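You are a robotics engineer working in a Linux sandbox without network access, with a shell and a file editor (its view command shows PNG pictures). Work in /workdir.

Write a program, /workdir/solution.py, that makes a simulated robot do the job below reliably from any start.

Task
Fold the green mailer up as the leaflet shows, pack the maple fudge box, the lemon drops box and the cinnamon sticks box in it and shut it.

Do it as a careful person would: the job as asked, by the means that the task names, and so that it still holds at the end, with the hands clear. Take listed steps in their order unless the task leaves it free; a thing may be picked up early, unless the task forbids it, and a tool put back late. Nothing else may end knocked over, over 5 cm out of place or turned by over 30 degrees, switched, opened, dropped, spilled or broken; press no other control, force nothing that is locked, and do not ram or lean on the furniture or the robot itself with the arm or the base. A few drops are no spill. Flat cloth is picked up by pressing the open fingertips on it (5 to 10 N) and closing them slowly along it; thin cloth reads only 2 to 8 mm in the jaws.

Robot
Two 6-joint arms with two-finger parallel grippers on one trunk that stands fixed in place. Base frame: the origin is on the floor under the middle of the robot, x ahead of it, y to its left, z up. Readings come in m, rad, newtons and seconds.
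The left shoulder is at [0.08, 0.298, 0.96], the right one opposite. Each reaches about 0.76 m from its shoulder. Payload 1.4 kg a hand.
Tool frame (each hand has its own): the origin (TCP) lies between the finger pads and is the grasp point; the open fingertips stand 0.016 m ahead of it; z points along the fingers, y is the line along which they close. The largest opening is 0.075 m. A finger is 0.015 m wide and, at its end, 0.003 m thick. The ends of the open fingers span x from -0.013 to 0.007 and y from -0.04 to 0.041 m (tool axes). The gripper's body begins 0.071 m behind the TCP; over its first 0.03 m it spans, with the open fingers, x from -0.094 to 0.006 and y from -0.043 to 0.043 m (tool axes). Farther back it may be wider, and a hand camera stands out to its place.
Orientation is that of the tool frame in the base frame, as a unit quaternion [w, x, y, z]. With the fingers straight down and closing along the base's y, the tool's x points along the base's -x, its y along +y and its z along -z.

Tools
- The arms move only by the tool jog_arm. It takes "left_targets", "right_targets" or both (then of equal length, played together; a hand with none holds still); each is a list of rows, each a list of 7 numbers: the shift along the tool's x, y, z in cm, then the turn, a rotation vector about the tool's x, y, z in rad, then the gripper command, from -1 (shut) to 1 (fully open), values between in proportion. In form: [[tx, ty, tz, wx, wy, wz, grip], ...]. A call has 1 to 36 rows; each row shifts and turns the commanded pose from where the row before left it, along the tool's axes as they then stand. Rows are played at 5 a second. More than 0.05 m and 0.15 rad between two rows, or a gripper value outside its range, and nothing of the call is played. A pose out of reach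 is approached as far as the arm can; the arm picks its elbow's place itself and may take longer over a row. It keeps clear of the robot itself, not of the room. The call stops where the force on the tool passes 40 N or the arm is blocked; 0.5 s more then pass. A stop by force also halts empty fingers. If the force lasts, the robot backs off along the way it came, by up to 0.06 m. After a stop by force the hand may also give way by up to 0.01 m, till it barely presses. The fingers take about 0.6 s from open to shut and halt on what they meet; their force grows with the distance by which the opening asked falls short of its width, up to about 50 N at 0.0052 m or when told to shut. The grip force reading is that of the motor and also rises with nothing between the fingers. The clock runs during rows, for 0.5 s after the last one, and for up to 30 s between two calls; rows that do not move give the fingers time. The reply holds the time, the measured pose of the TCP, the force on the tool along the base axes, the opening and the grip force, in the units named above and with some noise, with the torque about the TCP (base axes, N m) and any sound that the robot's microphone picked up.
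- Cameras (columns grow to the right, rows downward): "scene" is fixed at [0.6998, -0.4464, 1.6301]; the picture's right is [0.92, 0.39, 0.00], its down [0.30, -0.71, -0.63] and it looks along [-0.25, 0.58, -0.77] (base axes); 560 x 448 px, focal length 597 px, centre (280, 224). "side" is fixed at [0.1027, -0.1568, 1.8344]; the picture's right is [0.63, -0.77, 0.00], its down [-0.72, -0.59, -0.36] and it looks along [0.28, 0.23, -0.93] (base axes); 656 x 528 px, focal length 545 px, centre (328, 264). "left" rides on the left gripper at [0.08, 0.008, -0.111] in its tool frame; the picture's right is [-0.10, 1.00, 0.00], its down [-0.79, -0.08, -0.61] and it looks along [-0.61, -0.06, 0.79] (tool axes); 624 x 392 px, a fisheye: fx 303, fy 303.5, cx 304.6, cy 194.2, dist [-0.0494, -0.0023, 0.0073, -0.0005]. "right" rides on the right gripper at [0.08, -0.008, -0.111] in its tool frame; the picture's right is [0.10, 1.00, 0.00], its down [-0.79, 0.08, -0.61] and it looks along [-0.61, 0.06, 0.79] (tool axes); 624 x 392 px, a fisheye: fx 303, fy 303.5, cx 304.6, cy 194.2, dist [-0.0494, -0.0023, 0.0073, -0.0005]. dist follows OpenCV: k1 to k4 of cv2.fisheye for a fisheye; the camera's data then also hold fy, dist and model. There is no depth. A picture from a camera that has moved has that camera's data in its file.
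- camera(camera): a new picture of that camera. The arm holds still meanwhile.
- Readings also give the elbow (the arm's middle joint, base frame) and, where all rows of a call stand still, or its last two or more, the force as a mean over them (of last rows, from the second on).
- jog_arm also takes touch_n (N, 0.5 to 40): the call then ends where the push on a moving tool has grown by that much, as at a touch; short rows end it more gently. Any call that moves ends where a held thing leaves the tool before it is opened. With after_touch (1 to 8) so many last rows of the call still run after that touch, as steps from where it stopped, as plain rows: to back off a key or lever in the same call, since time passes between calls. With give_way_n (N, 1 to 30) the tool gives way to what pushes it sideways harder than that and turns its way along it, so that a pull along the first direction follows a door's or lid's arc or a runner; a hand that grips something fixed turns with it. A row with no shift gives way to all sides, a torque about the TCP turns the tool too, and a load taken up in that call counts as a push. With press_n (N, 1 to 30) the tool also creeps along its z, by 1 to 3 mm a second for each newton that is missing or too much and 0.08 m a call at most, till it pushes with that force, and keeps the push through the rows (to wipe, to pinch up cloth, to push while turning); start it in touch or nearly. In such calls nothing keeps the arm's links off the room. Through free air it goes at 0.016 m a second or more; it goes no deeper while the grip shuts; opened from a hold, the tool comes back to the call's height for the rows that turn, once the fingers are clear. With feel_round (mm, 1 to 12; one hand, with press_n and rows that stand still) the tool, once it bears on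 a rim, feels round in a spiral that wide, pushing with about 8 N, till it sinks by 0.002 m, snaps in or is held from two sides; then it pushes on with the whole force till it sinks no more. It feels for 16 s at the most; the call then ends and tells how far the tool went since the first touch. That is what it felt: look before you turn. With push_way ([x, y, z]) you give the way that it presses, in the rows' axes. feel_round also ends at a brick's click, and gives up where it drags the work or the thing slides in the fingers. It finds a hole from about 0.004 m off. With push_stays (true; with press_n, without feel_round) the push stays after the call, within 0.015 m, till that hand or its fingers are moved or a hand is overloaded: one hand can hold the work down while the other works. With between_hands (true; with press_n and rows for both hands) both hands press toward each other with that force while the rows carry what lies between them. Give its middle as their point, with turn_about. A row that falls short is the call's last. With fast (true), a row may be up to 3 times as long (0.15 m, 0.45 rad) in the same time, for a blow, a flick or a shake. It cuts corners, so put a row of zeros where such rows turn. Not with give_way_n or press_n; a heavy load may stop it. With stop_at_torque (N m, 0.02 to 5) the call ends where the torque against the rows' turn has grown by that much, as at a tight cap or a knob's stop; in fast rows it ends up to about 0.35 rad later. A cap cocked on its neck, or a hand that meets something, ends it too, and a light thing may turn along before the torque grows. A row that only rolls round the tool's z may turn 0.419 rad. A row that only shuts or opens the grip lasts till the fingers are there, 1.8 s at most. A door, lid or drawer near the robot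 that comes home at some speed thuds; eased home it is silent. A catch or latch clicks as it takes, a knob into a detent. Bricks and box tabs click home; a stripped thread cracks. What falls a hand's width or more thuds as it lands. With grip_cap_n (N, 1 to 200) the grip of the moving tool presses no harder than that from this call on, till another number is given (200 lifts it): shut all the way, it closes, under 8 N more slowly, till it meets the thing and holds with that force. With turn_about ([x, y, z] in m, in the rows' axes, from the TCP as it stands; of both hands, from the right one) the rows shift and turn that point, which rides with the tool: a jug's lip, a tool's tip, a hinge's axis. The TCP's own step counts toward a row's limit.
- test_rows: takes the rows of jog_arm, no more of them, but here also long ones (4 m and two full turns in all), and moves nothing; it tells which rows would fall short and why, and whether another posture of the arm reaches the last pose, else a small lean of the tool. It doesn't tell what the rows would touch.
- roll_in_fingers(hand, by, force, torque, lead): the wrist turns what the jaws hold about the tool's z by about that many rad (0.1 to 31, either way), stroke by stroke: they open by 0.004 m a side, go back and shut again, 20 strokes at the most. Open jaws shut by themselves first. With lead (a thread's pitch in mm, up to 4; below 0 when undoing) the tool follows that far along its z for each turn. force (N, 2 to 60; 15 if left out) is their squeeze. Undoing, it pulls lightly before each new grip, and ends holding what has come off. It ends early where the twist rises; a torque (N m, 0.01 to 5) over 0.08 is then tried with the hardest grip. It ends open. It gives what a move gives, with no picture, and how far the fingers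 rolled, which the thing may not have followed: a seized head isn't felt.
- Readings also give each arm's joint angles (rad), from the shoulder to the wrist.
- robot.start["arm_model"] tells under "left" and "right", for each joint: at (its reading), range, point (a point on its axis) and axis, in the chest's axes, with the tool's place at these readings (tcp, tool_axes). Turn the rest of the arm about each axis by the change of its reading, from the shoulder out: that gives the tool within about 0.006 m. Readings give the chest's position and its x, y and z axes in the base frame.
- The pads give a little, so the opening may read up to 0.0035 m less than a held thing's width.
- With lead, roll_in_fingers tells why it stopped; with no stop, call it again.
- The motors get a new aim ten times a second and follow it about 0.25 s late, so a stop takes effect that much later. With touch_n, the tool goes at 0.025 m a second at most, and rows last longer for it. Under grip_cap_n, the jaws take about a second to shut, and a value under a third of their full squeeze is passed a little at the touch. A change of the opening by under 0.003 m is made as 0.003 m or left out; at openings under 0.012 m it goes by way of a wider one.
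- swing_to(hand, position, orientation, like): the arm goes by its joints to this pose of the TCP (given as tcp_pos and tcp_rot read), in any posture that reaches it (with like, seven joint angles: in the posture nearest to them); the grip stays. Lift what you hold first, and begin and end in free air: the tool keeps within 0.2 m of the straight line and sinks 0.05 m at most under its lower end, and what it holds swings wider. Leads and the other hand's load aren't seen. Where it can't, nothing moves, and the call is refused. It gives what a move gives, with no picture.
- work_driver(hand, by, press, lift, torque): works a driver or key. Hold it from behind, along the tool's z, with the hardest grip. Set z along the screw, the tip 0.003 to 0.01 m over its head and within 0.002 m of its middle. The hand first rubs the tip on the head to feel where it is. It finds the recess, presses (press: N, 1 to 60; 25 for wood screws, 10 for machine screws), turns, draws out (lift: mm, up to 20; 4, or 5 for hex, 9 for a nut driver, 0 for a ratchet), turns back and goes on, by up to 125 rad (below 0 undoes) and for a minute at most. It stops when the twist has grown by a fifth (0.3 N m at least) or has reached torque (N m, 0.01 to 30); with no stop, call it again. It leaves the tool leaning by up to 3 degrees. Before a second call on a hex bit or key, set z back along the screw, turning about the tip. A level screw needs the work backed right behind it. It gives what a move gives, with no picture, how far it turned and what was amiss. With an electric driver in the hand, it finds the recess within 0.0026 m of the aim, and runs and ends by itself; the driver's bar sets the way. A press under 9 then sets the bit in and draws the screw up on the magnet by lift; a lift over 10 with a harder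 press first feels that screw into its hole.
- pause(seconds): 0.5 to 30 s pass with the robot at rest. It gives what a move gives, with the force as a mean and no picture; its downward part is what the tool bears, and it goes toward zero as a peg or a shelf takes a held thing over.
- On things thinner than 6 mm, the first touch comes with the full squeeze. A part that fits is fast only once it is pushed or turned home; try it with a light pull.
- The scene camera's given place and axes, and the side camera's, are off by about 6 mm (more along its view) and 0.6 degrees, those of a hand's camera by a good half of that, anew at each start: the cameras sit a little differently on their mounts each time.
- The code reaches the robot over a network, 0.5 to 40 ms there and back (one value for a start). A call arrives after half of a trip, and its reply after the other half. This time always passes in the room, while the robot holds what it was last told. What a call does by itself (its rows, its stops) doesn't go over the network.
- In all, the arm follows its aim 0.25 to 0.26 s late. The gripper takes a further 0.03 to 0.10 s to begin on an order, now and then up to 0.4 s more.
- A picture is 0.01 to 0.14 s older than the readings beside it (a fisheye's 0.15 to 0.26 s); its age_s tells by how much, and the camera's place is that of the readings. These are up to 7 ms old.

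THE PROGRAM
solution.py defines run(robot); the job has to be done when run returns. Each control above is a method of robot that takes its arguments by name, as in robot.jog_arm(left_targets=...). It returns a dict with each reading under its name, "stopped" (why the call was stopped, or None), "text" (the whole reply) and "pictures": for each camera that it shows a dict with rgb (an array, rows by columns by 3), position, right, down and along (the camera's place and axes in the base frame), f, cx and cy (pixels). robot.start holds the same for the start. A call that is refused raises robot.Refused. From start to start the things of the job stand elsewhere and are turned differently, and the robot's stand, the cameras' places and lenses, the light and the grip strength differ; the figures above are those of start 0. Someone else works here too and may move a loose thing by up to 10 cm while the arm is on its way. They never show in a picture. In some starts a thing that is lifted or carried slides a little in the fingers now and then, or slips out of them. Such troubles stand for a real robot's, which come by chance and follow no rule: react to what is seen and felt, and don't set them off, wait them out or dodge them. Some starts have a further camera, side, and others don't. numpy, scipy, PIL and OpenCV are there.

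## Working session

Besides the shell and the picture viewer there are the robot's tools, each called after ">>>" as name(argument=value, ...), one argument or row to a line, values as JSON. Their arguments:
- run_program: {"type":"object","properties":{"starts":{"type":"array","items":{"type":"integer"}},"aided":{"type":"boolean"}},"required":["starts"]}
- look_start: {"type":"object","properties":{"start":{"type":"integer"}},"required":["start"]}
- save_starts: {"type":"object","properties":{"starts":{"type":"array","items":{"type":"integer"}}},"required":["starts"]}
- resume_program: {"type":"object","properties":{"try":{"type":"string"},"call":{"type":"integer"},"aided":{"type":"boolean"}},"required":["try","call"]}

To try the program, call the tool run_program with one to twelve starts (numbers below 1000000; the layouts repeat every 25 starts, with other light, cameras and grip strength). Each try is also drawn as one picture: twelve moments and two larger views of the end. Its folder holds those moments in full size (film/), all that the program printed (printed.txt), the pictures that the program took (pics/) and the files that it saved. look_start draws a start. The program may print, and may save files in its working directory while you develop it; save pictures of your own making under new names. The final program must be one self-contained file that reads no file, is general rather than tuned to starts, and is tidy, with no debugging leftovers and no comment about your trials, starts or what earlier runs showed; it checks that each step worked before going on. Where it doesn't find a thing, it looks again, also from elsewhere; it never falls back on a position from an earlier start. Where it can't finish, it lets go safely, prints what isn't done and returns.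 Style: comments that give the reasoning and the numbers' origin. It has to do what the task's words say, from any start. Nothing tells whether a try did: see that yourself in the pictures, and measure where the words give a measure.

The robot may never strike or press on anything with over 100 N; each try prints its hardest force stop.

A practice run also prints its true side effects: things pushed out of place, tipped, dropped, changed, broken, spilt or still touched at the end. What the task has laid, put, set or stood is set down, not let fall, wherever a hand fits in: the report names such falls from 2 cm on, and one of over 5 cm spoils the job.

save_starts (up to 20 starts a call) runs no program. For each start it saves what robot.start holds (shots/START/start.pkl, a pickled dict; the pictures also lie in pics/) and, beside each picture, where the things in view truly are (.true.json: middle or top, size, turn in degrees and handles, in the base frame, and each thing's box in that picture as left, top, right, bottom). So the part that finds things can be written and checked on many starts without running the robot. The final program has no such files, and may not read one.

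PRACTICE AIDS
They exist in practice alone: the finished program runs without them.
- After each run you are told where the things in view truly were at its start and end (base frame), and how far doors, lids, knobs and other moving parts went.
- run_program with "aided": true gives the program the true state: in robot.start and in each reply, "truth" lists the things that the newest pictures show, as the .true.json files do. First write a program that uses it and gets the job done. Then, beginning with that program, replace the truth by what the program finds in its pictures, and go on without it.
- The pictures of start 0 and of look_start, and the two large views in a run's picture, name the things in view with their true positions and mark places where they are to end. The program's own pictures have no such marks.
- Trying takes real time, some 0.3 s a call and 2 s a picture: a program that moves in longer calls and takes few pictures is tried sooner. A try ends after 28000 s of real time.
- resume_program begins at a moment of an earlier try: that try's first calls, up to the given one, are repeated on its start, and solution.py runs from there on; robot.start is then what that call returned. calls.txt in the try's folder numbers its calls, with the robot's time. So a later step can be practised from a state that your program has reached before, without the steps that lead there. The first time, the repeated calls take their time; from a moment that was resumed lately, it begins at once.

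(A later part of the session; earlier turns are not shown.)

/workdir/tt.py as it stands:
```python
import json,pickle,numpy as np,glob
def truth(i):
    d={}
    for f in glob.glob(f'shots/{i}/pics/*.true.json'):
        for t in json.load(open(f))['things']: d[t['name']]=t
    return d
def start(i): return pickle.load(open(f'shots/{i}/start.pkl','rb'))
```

```bash
cd /workdir && cat src/g_act.py src/h_jobs.py
```

```text
# ------------------------------------------------------------------ acting
class Worker(Body):
    def __init__(self, robot):
        super().__init__(robot)
        self.room, self.eyes = Room(), Tracker(self.arms)
        self.cameras = list(robot.start['pictures'])

    @property
    def mailer(self):
        return self.eyes.mailer

    def bulk(self, hand):
        return arm_bulk(hand, self.arms[hand].joints(), self.arms[hand].width)

    def travel(self, hand, q, opening=None):
        arm = self.arms[hand]
        opening = arm.opening if opening is None else opening
        if arm.lost:
            self.recover(hand)
        way = route(self.room, hand, inverse(hand, *arm.wanted), q, max(opening, arm.opening), self.mailer, self.bulk(other(hand)))
        arm.trim = np.zeros(6)
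        if not self.play({hand: [(*forward(hand, x)[:2], opening, NO_FORCE) for x in way]}):
            raise Failed(f'the {hand} arm was stopped on its way')

    def park(self, hand):
        if np.abs(self.arms[hand].q_read - PARK[hand]).max() > 0.2:
            self.travel(hand, PARK[hand])

    def begin(self, stroke):
        """Brings the hand to the first step of a stroke; the other arm makes way if it has to."""
        hand, first = stroke.hand, stroke.steps[0]
        rest = self.bulk(other(hand))
        if not self.arms[other(hand)].force.any() and min(
                self.room.clearance(hand, stroke.joints(step), step.opening, rest) for step in stroke.steps) < min(stroke.score, 0.01):
            self.park(other(hand))
        self.travel(hand, stroke.joints(first), first.opening)

    def path(self, stroke, steps, pace, least=1):
        arm, path, axes = self.arms[stroke.hand], [], turn(stroke.place[2] * Z)
        for step in steps:
            p, R = stroke.pose(step)
            force = axes @ step.force
            wrench = np.r_[force, np.cross(to_room(stroke.place, step.point) - p, force) + axes @ step.torque]
            path += arm.line(p + stroke.shift, R, 0.0 if step.shut else step.opening, wrench, pace, least, path[-1] if path else None)
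        return path

    def follow(self, stroke, steps, pace=0.008, least=1, **options):
        return self.play({stroke.hand: self.path(stroke, steps, pace, least)}, **options)

    def miss(self, stroke, step):
        """How far the stroke's tool point is from where a step has it, in the base frame."""
        tip = stroke.tip * [1, step.opening / 2, 1]
        (p0, R0), (p1, R1) = self.arms[stroke.hand].pose(), stroke.pose(step)
        return p1 + R1 @ tip - p0 - R0 @ tip

    def settle(self, stroke, step, within=0.002, **options):
        """Brings the tool point home in free air, against the joints' friction."""
        for k in range(5):
            self.follow(stroke, [step, step], **options)    # the wrist takes a moment longer to come to rest
            if np.linalg.norm(self.miss(stroke, step)) < within:
                break
            self.arms[stroke.hand].correct(0.6)

    def track(self, stroke, steps, pace=0.006, rows=2, most=1.0, **options):
        """Follows steps in short calls, making up after each for what the load held the arm back."""
        path = self.path(stroke, steps, pace)
        for k in range(0, len(path), rows):
            if not self.play({stroke.hand: path[k:k + rows]}, **options):
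                return False
            self.arms[stroke.hand].correct(0.6, most)
        return True

    def views(self, cameras):
        if set(cameras) & set(HANDS):
            self.wait(0.5)    # a hand camera's picture is up to 0.26 s old
        self.eyes.follow_arms()
        return [View(name, self.picture(name), self.arms) for name in cameras if name in self.cameras]

    def look(self, *cameras):
        self.seen = self.views(cameras)
        state, spread, expected, found = self.eyes.fit(self.seen)
        self.eyes.accept(state, spread)
        return expected, found

    def view_from(self, hand, target, distances, cost=None, opening=FULL_OPEN, aim=0.3):
        """Brings a hand's camera to look at a point, so many rad beyond its own fingertips."""
        options = spread(-Z, 50, 12, 12)
        options = np.tile(options, (len(distances), 1, 1))
        sight = turn([0, aim, 0]) @ unit(-LENS * [1, 0, 1])
        tips = LENS * [1, 0, 1] + np.repeat(distances, len(options) // len(distances))[:, None] * sight
        step = Step(target, opening, self.mailer)
        effort = 0.001 * np.abs(inverse(hand, *step.pose(options, tips)) - self.arms[hand].q_read).sum(1)
        job = Job([step], options, tips, effort + (cost(options @ sight) if cost else 0))
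        strokes = best_strokes(self.room, [job], hand, np.zeros(3), self.bulk(other(hand)))
        if not strokes:
            raise Failed(f'the {hand} hand has no room to look')
        self.begin(strokes[0])

    def hold(self, stroke, force=24):
        above, down = stroke.steps
        self.begin(stroke)
        self.follow(stroke, [down.but(force=0 * Z, point=down.point - 0.002 * Z)])
        stroke.shift = stroke.shift - self.miss(stroke, down)
        self.follow(stroke, [down.but(force=-force * Z)], least=4)

    def let_go(self, stroke):
        above, down = stroke.steps
        self.follow(stroke, [down.but(force=0 * Z), above], least=2)

    def pinch_edge(self, stroke, press=18):
        """Sets one fingertip on the crease and shuts the other on the panel's edge."""
        flat = stroke.steps[1]
        wide, hinge = flat.but(opening=FULL_OPEN, force=0 * Z), unit(turn_of(stroke.steps[2].swing))
        hover = wide.but(point=flat.point + 0.008 * Z)
        self.take(stroke)
        self.settle(stroke, hover)
        self.look(stroke.hand)
        stroke.place = self.mailer.place
        self.settle(stroke, hover)
        self.follow(stroke, [wide.but(point=flat.point - 0.003 * Z)], 0.003)
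        self.note('touch', stroke, wide)
        stroke.shift = -self.miss(stroke, wide)
        # the outer tip has to stay on the table while the jaws shut, hence the torque
        pressed = wide.but(force=-press * Z, torque=-0.35 * hinge)
        self.follow(stroke, [pressed], least=4)
        self.follow(stroke, [pressed.but(shut=True)], least=7, grip_cap_n=9)

    def rolled(self, stroke, angle, opening, force, torque=0.0, shut=False):
        """The pinch step with the hand rolled about the crease."""
        hinge = unit(turn_of(stroke.steps[2].swing))
        return stroke.steps[1].but(opening=opening, swing=turn(angle * DEG * hinge), force=-force * Z, torque=torque * hinge, shut=shut)

    def roll(self, stroke, press=18):
        """Rolls the pinched panel up, slowly at first, and holds it there while its crease sets."""
        width = self.arms[stroke.hand].width
        self.note('shut', stroke, self.rolled(stroke, 0, width, 0))
        stroke.shift = -self.miss(stroke, self.rolled(stroke, 0, width, 0))
        arc = [self.rolled(stroke, a, width, np.interp(a, [8, 28], [press, 10]), 0.1, True)
               for a in np.r_[np.arange(2, 16, 2), np.linspace(16, PINCH_ROLL, 10)]]
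        self.follow(stroke, arc)
        self.wait(4)
        self.note('rolled', stroke, arc[-1])

    def pinch(self, stroke):
        self.pinch_edge(stroke)
        self.roll(stroke)
        self.follow(stroke, [self.rolled(stroke, PINCH_ROLL, FULL_OPEN, 0)], least=3, grip_cap_n=200)
        self.follow(stroke, stroke.steps[-1:])
        self.note('away', stroke, stroke.steps[-1])

    def ratchet(self, stroke):
        """Pinches and rolls until the panel stands so steep that the shutting jaws slide it up and take it by its faces."""
        arm = self.arms[stroke.hand]
        self.pinch_edge(stroke)
        for k in range(5):
            self.roll(stroke, 12 if k else 18)
            width = arm.width
            slope = np.arccos(min(1, width / 0.069)) / DEG    # of the panel in the jaws
            back, wide = kept(slope + PINCH_ROLL) - slope, min(FULL_OPEN, width + 0.008)
            self.follow(stroke, [self.rolled(stroke, a, width, 10, shut=True) for a in np.linspace(PINCH_ROLL, back, 6)])
            self.follow(stroke, [self.rolled(stroke, back, wide, 10), self.rolled(stroke, 0, wide, 10, 0.1)], least=3)
            goal = arm.width
            while 0 < goal and arm.width < goal + 0.004:
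                goal = max(0.0, arm.width - 0.012)
                self.follow(stroke, [self.rolled(stroke, 0, o, 12, 0.1) for o in (arm.width / 2 + goal / 2, goal, goal)])
            if arm.width < 0.008:
                return
        raise Failed('the front wall does not come up')

    def carry(self, stroke, places):
        """With the front wall in the jaws: folds it over as far as the hand can, then slides the blank by it."""
        def at(angle, force=8):
            step = self.rolled(stroke, angle, CARD, force, shut=True)
            return step.but(point=step.point + 0.002 * Y)
        stroke.shift = -self.miss(stroke, at(0))
        self.follow(stroke, [at(a) for a in (15, 30, 42, 52)], least=2)
        self.wait(4)
        self.note('over', stroke, at(52))
        self.follow(stroke, [at(a) for a in (40, 25, 12, 2)])
        self.follow(stroke, [at(2, 0)], least=5, grip_cap_n=30)
        stroke.shift, path = 0.002 * Z - self.miss(stroke, at(2)), []
        for stroke.place in places:
            path += self.path(stroke, [at(2, 0)], 1)[-1:]
        self.play({stroke.hand: path + path[-1:]})
        self.note('carried', stroke, at(2))
        free = at(2, 0).but(opening=0.03, shut=False, point=at(2).point + 0.004 * Y)
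        stroke.shift = -self.miss(stroke, at(2))
        self.follow(stroke, [free], least=3, grip_cap_n=200)
        self.follow(stroke, [free.but(back=0.085)], 0.02)

    def take(self, stroke):
        """Goes to a stroke's start, has a last look from there and aims anew."""
        self.begin(stroke)
        self.look(stroke.hand)
        stroke.place = self.mailer.place

    def bear(self, stroke, arc, most):
        """Follows an arc under load and holds its end for as long as a crease takes to set."""
        for i, step in enumerate(arc):
            self.track(stroke, [step], 0.008, most=most)
            self.note(f'arc{i}', stroke, step)
        for k in range(8):
            self.track(stroke, [step], most=most)
            self.wait(0.5)
            if k >= 3 and np.linalg.norm(self.miss(stroke, step)) < 0.004:
                break
        self.note(f'peak{k}', stroke, step)
        self.wait(2)

    def push(self, stroke, most=1.5):
        _, start, *arc, ease, rest, end, away = stroke.steps
        arm = self.arms[stroke.hand]
        self.take(stroke)
        self.settle(stroke, start, 0.003)
        free = arm.trim
        self.bear(stroke, arc, most)
        arm.trim = free
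        self.follow(stroke, [ease, rest, end])
        self.follow(stroke, [away], 0.02)
        self.note('away', stroke, away)

    def roll_strip(self, stroke):
        _, start, *arc, away = stroke.steps
        self.take(stroke)
        self.settle(stroke, start)
        self.note('start', stroke, start)
        for i, step in enumerate(arc):
            self.track(stroke, [step], 0.008, grip_cap_n=40)
            self.note(f's{i}', stroke, step)
        self.follow(stroke, [step.but(shut=True)], least=6)
        self.note('shut', stroke, step)

    def swing(self, stroke, most=1.0):
        _, start, grip, *arc, ease, rest, opened, away = stroke.steps
        arm = self.arms[stroke.hand]
        self.take(stroke)
        self.settle(stroke, start, 0.003)
        free = arm.trim
        self.follow(stroke, [grip], least=5)
        self.note('grip', stroke, grip)
        self.bear(stroke, arc, most)
        arm.trim = free
        self.follow(stroke, [ease, rest])
        self.follow(stroke, [opened, away], least=4)
        self.note('away', stroke, away)

    def note(self, *a):
        pass


# ------------------------------------------------------- the folding strokes
# A crease keeps two thirds of what it was bent beyond 16 degrees, once it has been held
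# there for a few seconds. So a wall that is to stand upright is folded nearly flat.
def kept(peak):
    return 0.665 * (peak - 16)


def peak_for(rest):
    return rest / 0.665 + 16


SHUT_TIP = TIP * Z
PINCH_ROLL = 50


def from_upright(options):
    return np.arccos(np.clip(-options[:, 2, 2], -1, 1)) / DEG


def finger_tips(options, way):
    """Tool points on the tip of that finger which lies in a given direction."""
    return np.sign(options[:, :, 1] @ way)[:, None] * Y + TIP * Z


def lowest_corner(options):
    return 0.005 * np.clip(-20 * options[:, 2, :1], -1, 1) * X


def pinch_jobs(m, name, spots, touch, roll=PINCH_ROLL):
    """One fingertip stands on a crease, the other takes the panel's edge; the hand then rolls about the crease."""
    way, hinge = m.way(name), m.hinge(name)
    options = turn(-hinge * 2.3 * DEG) @ family(way, (-8, 0, 8), [0])    # the outer tip is lower by the card's thickness
    tips = finger_tips(options, -way) + lowest_corner(options)
    jobs = []
    for x, y in spots:
        anchor = m.at(x, y, 3)
        rolled = [Step(anchor, 0.068, m.bent({name: a}), touch, swing=turn(hinge * a * DEG), force=-Z) for a in (0, roll / 2, roll)]
        away = Step(anchor + 0.03 * Z - 0.02 * way, FULL_OPEN, m.bent({name: kept(roll)}), swing=rolled[-1].swing)
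        jobs.append(Job([Step(anchor + 0.025 * Z, FULL_OPEN, m), *rolled, away], options, tips, 0.0003 * np.abs(options[:, :, 2] @ hinge) / DEG))
    return jobs


LEVEL_TIPS = np.concatenate([family(turn(a * DEG * Z) @ X, range(-40, 41, 10), [0]) for a in range(0, 180, 15)])


def press_jobs(m, spots, opening=0.07):
    """Both fingertips press a flat part of the card on the table."""
    flat = [name for name in PANELS if m.face(name)[2] > 0.99 and m.on(name, *1000 * PANELS[name].middle)[2] < TABLE + 0.008]
    tips = SHUT_TIP + lowest_corner(LEVEL_TIPS)
    return [Job([Step(m.at(x, y, 30), opening, m), Step(m.at(x, y, 3), opening, m, (*flat, 'table'), force=-Z)],
                LEVEL_TIPS, tips, 0.00005 * from_upright(LEVEL_TIPS) + 0.004 * (opening == 0)) for x, y in spots]


def hold_jobs(m, s):
    """The far end of a side strip is out of the other hand's way."""
    return press_jobs(m.bent({'inner L': 0, 'inner R': 0, 'top L': 0, 'top R': 0}), [(s * 200, 0), (s * 190, 15)])


def pushing(m, name, x, y, opening=0.0, touch=(), **more):
    """The fingertip on a panel's outer face, but never in the table."""
    point = np.maximum(m.on(name, x, y, -1.5), [-9, -9, TABLE + 0.006])
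    return Step(point, opening, m, (name, 'table', *touch), (PANELS[name], *m.frames[name]), **more)


def gripping(m, name, x, y, opening=CARD, **more):
    """The jaws on both faces of a panel; the options are given as on the flat blank."""
    return Step(m.on(name, x, y), opening, m, (name,), swing=m.frames[name][0], shut=opening == CARD, **more)


def back_jobs(m, peak):
    """The lid covers the back wall from behind, so a wing serves as the handle that swings both over."""
    jobs, now = [], m.angle('back')
    for (side, s), (first, last) in itertools.product(SIDES.items(), ((20, -12), (35, -20))):
        wing = 'wing ' + side

        def at(a, bend, opening=CARD, **more):
            return gripping(m.bent({'back': a, 'lid': np.interp(a, [now, 60], [m.angle('lid'), -20]), wing: bend}), wing, s * 130, 193, opening, **more)
        start, end = at(now, first, 0.07).but(mailer=m), gripping(m.bent({'back': kept(peak)}), wing, s * 130, 193, 0.07)
        arc = [at(a, np.interp(a, [50, 120], [first, last])) for a in np.linspace(now, peak, 9)]
        steps = [start.but(back=0.05, touch=()), start, *arc, at((peak + kept(peak)) / 2, last / 2), end.but(opening=CARD, shut=True), end, end.but(back=0.05)]
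        options = np.array([tool_axes(turn(s * a * DEG * Z) @ (-s * X), way * Z) for a in range(-10, 51, 10) for way in (1, -1)])
        jobs.append(Job(steps, options, 0 * Z, 0.0001 * (first - 20)))
    return jobs


def lid_jobs(m, peak, slope=92):
    """From above, the grip on a wing can bear down hard enough to fold the back wall nearly flat."""
    jobs, now, rest = [], m.angle('back'), kept(peak)
    for side, s in SIDES.items():
        wing = 'wing ' + side

        def at(a, opening=CARD, force=0):
            return gripping(m.bent({'back': a, 'lid': slope - a, wing: 0}), wing, s * 104, 210, opening, force=-force * unit([s * 0.15, 0, 1]))
        start = at(now, 0.07).but(point=m.on(wing, s * 104, 210), mailer=m)
        arc = [at(a, force=np.interp(a, [95, peak], [0, 12])) for a in np.linspace(now, peak, 8)]
        after = m.bent({'back': rest, 'lid': -kept(peak - slope)})
        end = at(rest, 0.07).but(point=at(rest).point + 0.012 * Y, mailer=after)
        steps = [start.but(back=0.04, touch=()), start, start.but(opening=CARD, shut=True), *arc, at((peak + rest) / 2, force=6), at(rest), end,
                 end.but(point=end.point + s * 0.03 * X, back=0.03, touch=())]
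        options = np.array([tool_axes(turn(s * a * DEG * Z) @ (-s * X), way * Z) for a in range(55, 81, 5) for way in (1, -1)])
        jobs.append(Job(steps, options, 0 * Z, 0.01 * np.abs(options[:, 0, 2])))
    return jobs


def hand_axes(along, camera, s=1):
    """An orientation given for the mailer's right side by the way of the fingers and of the camera; s = -1 mirrors it."""
    along, camera = np.array([along, camera]) * [s, 1, 1]
    return tool_axes(along, np.cross(along, camera))


def around(R, step=12):
    return np.array([R @ turn(np.array(v) * step * DEG) for v in itertools.product((0, -1, 1), repeat=3)])


def push_job(m, name, x, y, peak, options, first=None, spare=16):
    """The shut fingers push a panel over from its outer face and let it come back. The hand may begin in another orientation."""
    now, rest = m.angle(name), kept(peak)
    turned = 0 * Z if first is None else turn_of(first @ options[0].T)

    def at(a, share=0.0):
        return pushing(m.bent({name: a}), name, x, y, swing=turn(turned * share))
    start, end = at(now - spare, 1).but(mailer=m, touch=()), at(rest - spare).but(mailer=m.bent({name: rest}), touch=())
    arc = [at(a, np.interp(a, [now, peak - 20], [1, 0])) for a in np.linspace(now, peak, 2 + int((peak - now) / 20))]
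    steps = [start.but(back=0.045), start, *arc, at((peak + rest) / 2), at(rest), end, end.but(back=0.045)]
    return Job(steps, options, SHUT_TIP, 0.003 * Rotation.from_matrix(options @ options[0].T).magnitude(), tip_first=arc[-1:])


def front_jobs(m, peak):
    return [push_job(m, 'front', s * 68, -112, peak, around(hand_axes([-0.12, 0.2, -0.97], X, s))) for s in SIDES.values()]


def ear_jobs(m, name, peak):
    """An ear is pushed low down, where the push has little lever to bend its wall back."""
    s = SIDES[name[-1]]
    if name.startswith('front'):
        return [push_job(m, name, s * 133, -90, peak, around(hand_axes([-lean, 0, -1], X, s)), None, 20) for lean in (0.3, 0.9)]
    # behind the back wall the hand has to start under the wing
    return [push_job(m, name, s * 133, 90, peak, around(hand_axes([-0.48, 0.56, -0.67], [-0.57, -0.78, -0.24], s)),
                     hand_axes([-0.66, 0.2, -0.72], [-0.64, -0.63, 0.43], s), 20)]


def strip_jobs(m, side, low=7):
    """One finger raises a side strip and tips its inner wall over; the other then comes down outside the outer wall."""
    s, (outer, top, inner) = SIDES[side], (f'{part} {side}' for part in ('outer', 'top', 'inner'))
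    ears, strip = {f'{wall} ear {side}': 90 for wall in ('front', 'back')}, (outer, top, inner)
    now, jobs = m.angle(inner) + m.angle(top), []
    options = family(X, range(-30, 31, 10), [0])
    tips = finger_tips(options, -s * X)
    for y, tilt in itertools.product((-38, -15, 15), (0, 20)):
        arc = []
        for a, b, r, opening, lean in ((3, now + 5, 230, 0, 42), (12, 30, 230, 0, 42), (25, 40, 228, 0, 40), (55, 48, 226, 0, 30), (90, 62, 226, 0.03, tilt),
                                       (90, 90, 224, 0.07, tilt / 2), (90, 120, 222, 0.062, 0), (90, 145, 217, 0.04, 0), (90, 180, 210, 0.0097, 0)):
            bent = m.bent({**ears, outer: a, top: b / 2, inner: b / 2})
            arc.append(pushing(bent, inner, s * r, y, opening, (*strip, *ears), swing=turn(s * Y * lean * DEG)))
        start = m.at(s * 256, y, low)
        steps = [Step(start + 0.04 * Z, 0, m, swing=arc[0].swing), Step(start, 0, m, ['table'], None, arc[0].swing), *arc,
                 Step(arc[-1].point + [-s * 0.01, 0, 0.065], 0.03, arc[-1].mailer)]
        jobs.append(Job(steps, options, tips, 0.00005 * from_upright(options) + 0.002 * (tilt == 0)))
    return jobs
```

```bash
cd /workdir && cat src/dbg.py src/e24.py mk.sh lib.py; cat runs/040_start8/printed.txt | cut -c1-220
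```

```text
import pickle
np.set_printoptions(precision=3, suppress=True, linewidth=200, formatter={'float':lambda v:f'{v:.4g}' if abs(v)>1e-4 else '0'})
LOG=[]; PREV={}
class Spy:
    def __init__(s,robot): s.robot=robot; s.start=robot.start; s.Refused=robot.Refused; s.last=robot.start; s.truth={}; s.note(robot.start); s.n=0
    def note(s,r):
        for t in r.get('truth') or []: s.truth[t['name']]=t
    def __getattr__(s,k):
        f=getattr(s.robot,k)
        def g(**kw):
            r=f(**kw); s.note(r); s.n+=1
            if 'left_tcp_pos' in r: s.last={a:b for a,b in r.items() if a not in('pictures','truth','text')}
            LOG.append(dict(call=k,n=s.n,kw=kw if k=='camera' else None,r=s.last,truth=dict(s.truth),fresh=[t['name'] for t in r.get('truth') or []],pic=r['pictures'][kw['camera']] if k=='camera' else None,text=r.get('text','')[-300:] if k!='camera' else ''))
            return r
        return g
    def ang(s): return {k[13:]:t['now'] for k,t in s.truth.items() if 'now' in t and abs(t['now'])>0.3}
    def frame(s):
        m=s.truth['green mailer']; return np.array([*m['centre'][:2],0.75]),turn([0,0,m['yaw']*DEG])
def savelog(): pickle.dump(LOG,open('log.pkl','wb'))
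def tname(n):
    s={'L':'left ','R':'right '}.get(n[-1],''); n=n[:-2] if s else n
    return 'green mailer '+s+{'front':'front wall','back':'back wall','tuck':'tuck flap','wing':'lid wing','outer':'outer wall','top':'wall top','inner':'inner wall'}.get(n,n)
def true_mailer(tr,fresh=None):
    m=tr['green mailer']; st=np.zeros(6+len(CREASES)); st[:2]=m['centre'][:2]; st[5]=m['yaw']*DEG
    for n in CREASES:
        if tname(n) in tr: st[INDEX[n]]=tr[tname(n)]['now']*DEG
    if fresh:
        ax=turn(st[5]*Z); get=lambda n,k:np.array(tr[tname(n)][k]); has=lambda n:tname(n) in fresh
        def el(n,sg):
            a=ax.T@get(n,'axis')*(-SIDES[n[-1]]); a=a*sg; return np.arctan2(a[2],a[1]*sg)
        for wall,sg in(('back',1),('front',-1)):
            for sd in 'LR':
                if not has(wall) and has(f'{wall} ear {sd}'): st[INDEX[wall]]=el(f'{wall} ear {sd}',sg)
        if not(has('back') or has('back ear L') or has('back ear R')) and has('lid'):
            a=ax.T@(get('lid','pivot')-[*st[:2],TABLE+.0015]); st[INDEX['back']]=np.arctan2(a[2],a[1]-.0566)
        for sd in 'LR':
            if not has('lid') and has('wing '+sd): st[INDEX['lid']]=(el('wing '+sd,1)+1)%(2*np.pi)-1-st[INDEX['back']]
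        for n in ('front','back','lid'):
            if not has(n): tr[tname(n)]={**tr.get(tname(n),{}),'now':round(st[INDEX[n]]/DEG,1)}
        M=Mailer(st); A=[];B=[]
        for n in CREASES:
            if tname(n) in fresh:
                P=PANELS[n]; R,t=M.frames[n]; v=t+R@(P.crease+P.axis*dot(P.middle-P.crease,P.axis))
                if n[:-2] in('outer','top','inner') or n in('front','back','lid','tuck'): A.append(v[:2]-st[:2]); B.append(np.array(tr[tname(n)]['pivot'][:2])-st[:2])
        if A:
            A=np.array(A);B=np.array(B); st[5]+=np.sum(A[:,0]*B[:,1]-A[:,1]*B[:,0])/(np.sum(A*A)+0.004)
    return Mailer(st)
def tm(robot): return true_mailer(robot.truth,LOG[-1]['fresh'] if LOG else [t['name'] for t in robot.start.get('truth') or []])
def angs(robot):
    t=tm(robot); fr=LOG[-1]['fresh'] if LOG else []; ab=lambda n:n.replace('front ear ','fe').replace('back ear ','be').replace(' ','')
    ch=[n for n in CREASES if abs(t.angle(n)-PREV.get(n,0))>1.5]; PREV.update({n:t.angle(n) for n in ch})
    return ' '.join(f"{ab(n)}{'=' if tname(n) in fr else '~'}{t.angle(n):.0f}" for n in ch)+(f" TILT{robot.truth['green mailer']['tilt']}" if robot.truth['green mailer']['tilt']>1 else '')
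def cmp(w,tag=''):
    t=tm(w.robot); m=w.mailer; fr=LOG[-1]['fresh']
    print(tag,'n',w.robot.n,'pose err',((m.state[:2]-t.state[:2])*1000).round(1),round((m.yaw-t.yaw)/DEG,1),{n:(round(t.angle(n),1),round(m.angle(n),1)) for n in CREASES if tname(n) in fr and abs(m.angle(n)-t.angle(n))>1.5})
def sync(w,pose=True):
    t=tm(w.robot)
    w.eyes.expect({n:t.angle(n) for n in CREASES},0.5)
    if pose:
        for k,s in ((0,0.0007),(1,0.0007),(5,0.003)): w.eyes.reset(k,t.state[k],s)
def loc(w,p): m=w.mailer; return (m.axes.T@(p-m.origin)*1000).round(1)
def calib(w):
    sync(w); aid_room(w)
    for h in HANDS: w.park(h)
    w.look('scene','side')
    for h in HANDS:
        m=w.mailer
        w.view_from(h,m.at(0,60,0),[0.2,0.23],lambda s:0.015*(1+s[:,2]),aim=-0.1)
        v=w.views([h]); ok=w.eyes.fit_fingers(v[0]); st,sp,e,f=w.eyes.fit(v); w.eyes.accept(st,sp); print(h,ok,e.sum(),f.sum(),w.eyes.left)
        for x,y in ((-110,-60),(110,-60)):
            w.view_from(h,m.at(x,y,0),[0.2,0.25]); e,f=w.look(h); print(h,e.sum(),f.sum(),w.eyes.left,w.arms[h].error*1000)
        w.park(h)
    cmp(w)
def _note(w,tag,stroke,step):
    A=w.arms[stroke.hand]; ax=turn(stroke.place[2]*Z); t=tm(w.robot); m=w.mailer
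    print(f'{w.robot.n} {tag}: off',(-ax.T@w.miss(stroke,step)*1000).round(0),*(['rot',ro.round(0)] if np.abs(ro:=ax.T@turn_of(A.pose()[1]@stroke.pose(step)[1].T)/DEG).max()>2.5 else []),*(['w',round(A.width*1000,1)] if A.width>0.0005 else []),'F',(ax.T@A.load).round(0),*(['Ft',ft.round(0)] if np.abs(ft:=ax.T@np.linalg.solve(jacobian(stroke.hand,A.q_read).T,A.trim*STIFFNESS)[:3]).max()>2.5 else []),angs(w.robot),*(['moved',mv.round(0)] if np.abs(mv:=np.r_[loc(w,t.origin)[:2],(t.yaw-m.yaw)/DEG]).max()>1.5 else []),w.reply.get('sound') or w.reply.get('sounds') or '')
Worker.note=_note
def aid_room(w):
    l=w.robot.truth['lemon drops box']; o=np.array([*l['centre'][:2],TABLE]); R=turn(l['yaw']*DEG*Z); r=w.room
    r.blocks['board']=(o,R,np.array([-.078,-.133,0]),np.array([.078,.133,.034]))
    r.blocks['leaflet']=(o+R@[0,.28,0],R@turn(-28*DEG*X),np.array([-.66,0,0]),np.array([.02,.1,.34]))
    r.edge=(o+R@[0,-.19,0],R@Y)
def pick(w,jobs,holds=None,hands=HANDS):
    s,a,b=best_pair(w.room,jobs,holds,w.mailer.place,hands)
    print('pick',round(s*1000,1),[len(j.options) for j in jobs],*[(x.hand,x.R[:,2].round(2),x.R[:,0].round(2),(x.steps[1].point*1000).round(0)[:2]) for x in (a,b) if x])
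    if a is None: raise Failed('no stroke')
    return a,b
def trace(w,S,steps,pace=0.008,tag='s',**k):
    for i,s in enumerate(steps):
        w.follow(S,[s],pace,**k); w.note(f'{tag}{i}',S,s)
def snap(w,*c):
    for n in c or ('scene',): w.picture(n)
def ckpt(w,name,**extra):
    d=dict(arms={h:dict(a.__dict__) for h,a in w.arms.items()},eyes={k:v for k,v in w.eyes.__dict__.items() if k!='arms'},room=dict(w.room.__dict__),truth=w.robot.truth,n=w.robot.n,extra=extra,
           w={k:v for k,v in w.__dict__.items() if k not in('robot','arms','eyes','room','reply','seen')})
    pickle.dump(d,open(f'ck_{name}.pkl','wb')); print('CKPT',name,'call',w.robot.n)
CK=None
def restore(w):
    import base64
    d=pickle.loads(base64.b64decode(CK))
    w.cameras=CAMERAS
    for h,a in w.arms.items(): a.__dict__.update(d['arms'][h])
    w.eyes.__dict__.update(d['eyes']); w.room.__dict__.update(d['room']); w.__dict__.update(d['w']); w.robot.truth={**d['truth'],**w.robot.truth}; w.robot.n=d['n']
    return d['extra']
def run(robot):
    robot=Spy(robot); w=Worker(robot)
    try: main(w)
    except Failed as e: print('FAILED',e)
    finally: savelog()
BT=('back ear L','back ear R','wing L','wing R','outer L','outer R','table','back')
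def held(w,H,S):
    if H is not None: w.let_go(H)
    w.park(S[1].hand); w.park(S[0].hand); w.hold(S[1]); w.note('hold',S[1],S[1].steps[1]); sync(w); return S
def main(w):
    ex=restore(w)
    job=pinch_jobs(Mailer(np.zeros(6+len(CREASES))),'front',[(-45,-57)],('front','floor','table'))[0]
    S=Stroke(job,'left',0,0.01,None); S.hand,S.R,S.tip,S.shift,_=ex['S']; S.place=w.mailer.place
    w.carry(S,np.linspace(S.place,[0.355,0.225,-90*DEG],14)); sync(w); print(w.mailer.place,angs(w.robot))
    for sd,s in SIDES.items():
        m=w.mailer.placed(); S,_=pick(w,pinch_jobs(m,'inner '+sd,[(s*170.5,0)],('inner '+sd,'top '+sd,'outer '+sd,'table'))); w.pinch(S); sync(w)
    m=w.mailer.placed(); S,_=pick(w,pinch_jobs(m,'back',[(-108,55),(108,55)],BT)); w.pinch(S); sync(w); ckpt(w,'pinched'); m=w.mailer.placed()
    S,H=held(w,None,pick(w,back_jobs(m,128),hold_jobs(m,-1))); w.swing(S); sync(w); w.let_go(H); sync(w); ckpt(w,'swung'); m=w.mailer.placed()
    S,H=held(w,None,pick(w,lid_jobs(m,156),hold_jobs(m,1))); w.swing(S,2.5); sync(w); snap(w); m=w.mailer.placed()
    S,_=pick(w,front_jobs(m,154)[:1],None,['left']); w.push(S,2.5); sync(w); w.let_go(H); sync(w); snap(w); ckpt(w,'walls')
# usage: mk.sh exp.py [run ckptname]
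cd /workdir; cat src/[a-w]_*.py src/dbg.py $1 > solution.py
if [ -n "$2" ]; then echo "CK='$(base64 -w0 runs/$(printf %03d $2)_*/ck_$3.pkl)'" >> solution.py; fi
python -c "import ast;ast.parse(open('solution.py').read())"
import glob as _g
for _f in sorted(_g.glob('/workdir/src/[a-w]_*.py'))+['/workdir/src/dbg.py']: exec(compile(open(_f).read(),_f,'exec'))
from tt import truth,start
from sheet import load,sheet
def overlay(view,M,k=2):
    im=cv2.resize(view.data['rgb'],None,fx=k,fy=k,interpolation=cv2.INTER_CUBIC); e=Edges(view,M)
    for u,f in zip(e.pixels,e.free): cv2.circle(im,(int((u[0]+.5)*k),int((u[1]+.5)*k)),1,(255,0,255) if f else (255,255,0),-1)
    return im
_JI=Job.__init__
def _ji(self,steps,options,tips,*a,**k):
    self.all=(options,np.broadcast_to(tips,(len(options),3))); _JI(self,steps,options,tips,*a,**k)
Job.__init__=_ji
def why(job,n=3):
    O,T=job.all; S=np.array([hand_room(*s.pose(O,T),s.opening,s.mailer,s.touch) for s in job.steps]); print('best per step',(S.max(1)*1000).round(0))
    for k in np.argsort(-S.min(0))[:n]:
        print(' z',O[k][:,2].round(2),'x',O[k][:,0].round(2),(S[:,k]*1000).round(0))
        s=job.steps[S[:,k].argmin()]; p,R=s.pose(O[k],T[k]); c=p+HAND_BALLS[:,:3]@R.T; f=finger_points(p,R,s.opening)
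        out={}
        for nme in PANELS:
            a=(s.mailer.gap(c,[nme])-HAND_BALLS[:,3]); b=min(s.mailer.gap(f,[nme]).min(),finger_gap((s.mailer.rims([nme])-p)@R,s.opening).min())
            if a.min()<0.008: out[nme+' ball%d'%a.argmin()]=round(a.min()*1000)
            if b<0.004: out[nme]=round(b*1000)
        print('   ',out,'table',round((f[:,2].min()-TABLE)*1000),round(((c[:,2]-HAND_BALLS[:,3]).min()-TABLE)*1000))
def reach(job,r,hand,P,n=2,rest=None):
    "per step: joint room (rad) and clearance (mm) of the best options"
    Q=np.array([inverse(hand,*to_room(P,p,R)) for p,R in job.poses]); J=joint_room(Q)
    C=np.array([r.clearance(hand,q,s.opening,rest,s.mailer,P) for q,s in zip(Q,job.steps)])
    for k in np.argsort(-C.min(0))[:n]:
        i=C[:,k].argmin(); print(hand,'z',job.options[k][:,2].round(2),'x',job.options[k][:,0].round(2),(C[:,k]*1000).round(0),'q',Q[i,k].round(2))
68 over: off [5 5 6] w 14.0 F [2 -2 13] front=123 back=2 TILT2 moved [3 7 1] 
71 carried: off [0 8 4] w 2.4 F [2 4 -2] front=88 moved [-54 15 -46] 
[0.368 0.226 -1.566] front=70 back=-0
pick 12.0 [3] ('left', array([0.04, 0, -1]), array([0, -1, 0]), array([-170, 0]))
82 touch: off [1 0 2] w 74.8 F [0 1 5]  
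84 shut: off [1 1 0] w 71.8 F [-1 0 21]  
86 rolled: off [3 3 0] w 69.1 F [0 -4 11] topL=7 innerL=46 
88 away: off [-1 5 1] w 75.1 F [-2 0 -3] topL=0 innerL=22 
pick 12.0 [3] ('left', array([-0.04, 0, -1]), array([0, -1, 0]), array([170, 0]))
96 touch: off [0 0 2] w 74.8 F [0 0 4]  
98 shut: off [3 -1 -1] w 70.7 F [1 0 21]  moved [2 0 0] 
100 rolled: off [0 -1 -1] w 64.8 F [-1 1 11] topR=4 innerR=45 
102 away: off [6 5 2] w 74.8 F [1 4 -3] topR=-1 innerR=21 
pick 8.8 [6, 6] ('left', array([0.14, -0.04, -0.99]), array([-0.99, -0.01, -0.14]), array([108, 55]))
117 touch: off [2 4 1] w 74.8 F [0 1 3]  
119 shut: off [2 9 -2] w 63.2 F [0 -2 21]  moved [1 3 1] 
121 rolled: off [3 8 -1] w 62.9 F [0 -3 16] back=49 beR=-4 topR=1 moved [1 3 1] 
123 away: off [7 15 3] w 74.8 F [2 4 -3] back=19 beR=1 TILT18 moved [3 -7 2] 
CKPT pinched call 123
pick -0.6 [10, 11, 10, 12] ('right', array([-1, 0, 0]), array([0, -1, 0]), array([121, 178])) ('left', array([0.48, 0.13, -0.87]), array([0.84, 0.22, 0.5]), array([-200, 0]))
127 hold: off [1 0 -3] w 69.7 F [-2 1 25] topL=-6 innerL=7 moved [1 -4 0] 
132 grip: off [-3 -3 -1] w 2.2 F [2 -4 2] back=16 outerL=2 innerL=5 wingR=35 
134 arc0: off [-5 1 3] w 2.2 F [-6 9 -2] Ft [4 -6 0] back=25 wingR=33 TILT2 
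136 arc1: off [-4 5 4] w 2.2 F [-7 9 -2] Ft [6 -7 1] back=33 outerL=-2 topL=-4 innerL=8 TILT2 
138 arc2: off [0 7 2] w 2.2 F [-8 7 -3] Ft [6 -4 1] back=40 wingR=25 TILT3 moved [2 -7 -1] 
140 arc3: off [3 6 1] w 2.2 F [-8 7 -3] Ft [5 -3 2] back=51 lid=3 outerL=-0 wingR=14 TILT3 moved [3 -11 -2] 
142 arc4: off [3 5 -1] w 2.2 F [-4 2 3] Ft [3 0 0] back=65 innerL=6 wingR=3 TILT2 moved [3 -12 -3] 
144 arc5: off [1 3 0] w 2.2 F [-3 4 3] Ft [3 -2 0] back~79 wingR=-8 moved [3 -12 -3] 
146 arc6: off [1 1 7] w 2.2 F [-2 6 -2] back~95 lid=0 wingR=-19 moved [3 -13 -4] 
148 arc7: off [0 -3 11] w 2.2 F [-3 5 4] Ft [2 -1 -4] back~112 lid=-5 outerL=-6 innerL=8 wingR=-24 outerR=2 TILT2 moved [3 -13 -4] 
164 peak7: off [0 -6 5] w 2.2 F [8 -6 15] Ft [-3 1 -9] back~116 lid=-10 beR=-2 TILT2 moved [3 -12 -3] 
167 away: off [-1 2 -3] w 69.7 F [-2 5 -4] back~63 lid=1 outerL=-0 innerL=5 wingR=-5 moved [3 -12 -3] 
CKPT swung call 168
pick 3.0 [6, 6] ('left', array([0.17, -0.98, 0]), array([0.98, 0.17, 0]), array([-104, 126])) ('right', array([-0.62, 0.17, -0.77]), array([0.74, -0.2, -0.64]), array([190, 15]))
Stopped: stopped in row 5 (right hand): the arm was blocked (hand on something outside); the commanded pose is now the measured one
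173 hold: off [-5 0 2] w 69.7 F [3 -1 6] topL~-1 innerL~12 outerR=-2 topR=-6 innerR=7 
182 grip: off [0 -8 4] w 2.2 F [1 -2 1] Ft [4 -20 -2] back=53 lid=37 wingL=2 outerR=-6 topR=-4 innerR=9 TILT2 moved [0 10 -2] 
185 arc0: off [-1 8 5] w 2.2 F [0 6 3] Ft [3 -14 -5] back=68 lid=25 moved [0 10 -3] 
187 arc1: off [0 10 2] w 2.2 F [-1 6 3] Ft [4 -16 -5] back=78 lid=17 outerR=-3 moved [0 10 -3] 
189 arc2: off [-3 6 0] w 2.2 F [-2 7 3] Ft [3 -15 -5] back=82 lid=12 wingL=-1 outerR=-0 innerR=7 moved [-2 -1 0] 
191 arc3: off [-3 8 2] w 2.2 F [-2 6 6] Ft [-1 -9 -5] back=92 lid=4 moved [-2 -1 0] 
193 arc4: off [-3 -6 -2] w 2.2 F [-2 5 8] Ft [-1 -7 -5] back~119 lid=-27 moved [-2 -1 1] 
195 arc5: off [-2 -7 -6] w 2.2 F [-3 5 8] Ft [0 -10 -2] back~137 lid=-46 beL=-3 moved [-2 -1 0] 
197 arc6: off [-2 -2 2] w 2.2 F [-3 4 12] Ft [2 -10 -3] back~140 beL=-7 beR=-7 moved [-2 -1 0] 
199 arc7: off [-2 1 7] w 2.2 F [-6 1 28] Ft [5 -16 -10] back~146 lid=-52 beL=-18 outerL=2 beR=-18 outerR=-3 moved [-2 -1 0] 
215 peak7: off [-1 -2 -5] w 2.2 F [-4 0 6] Ft [3 -11 4] back~160 lid=-69 beL=-73 beR=-73 outerR=-1 
218 away: off [0 -3 0] w 69.9 F [4 -6 -3] Ft [5 -17 -3] back~91 lid=-32 beL=-43 wingL=2 beR=-43 outerR=-2 moved [-1 7 -2] 
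pick 10.9 [27] ('left', array([0.12, 0.2, -0.97]), array([-0.97, -0.18, -0.16]), array([-68, -91]))
228 arc0: off [-3 -2 0] F [1 -5 0] Ft [-5 -14 10]  
230 arc1: off [-2 -5 0] F [0 -5 1] Ft [-2 -12 7] front=79 outerR=-0 innerR=5 
232 arc2: off [0 0 2] F [1 -5 0] Ft [-3 -9 3] front=85 back=89 moved [2 15 -5] 
234 arc3: off [1 1 0] F [2 -6 0] Ft [-1 -10 4] front=94 moved [3 20 -7] 
236 arc4: off [-1 0 1] F [1 -5 2] Ft [-2 -12 3] front=100 moved [4 26 -8] 
238 arc5: off [0 3 0] F [1 -5 2] Ft [-3 -10 4] front=102 back=87 moved [8 37 -12] 
246 peak3: off [1 0 0] F [0 3 -1] Ft [-2 -13 5] front=98 moved [8 40 -13] 
249 away: off [0 2 3] F [1 0 -4] Ft [-7 -17 5] front=70 moved [10 44 -15] 
CKPT walls call 251
```

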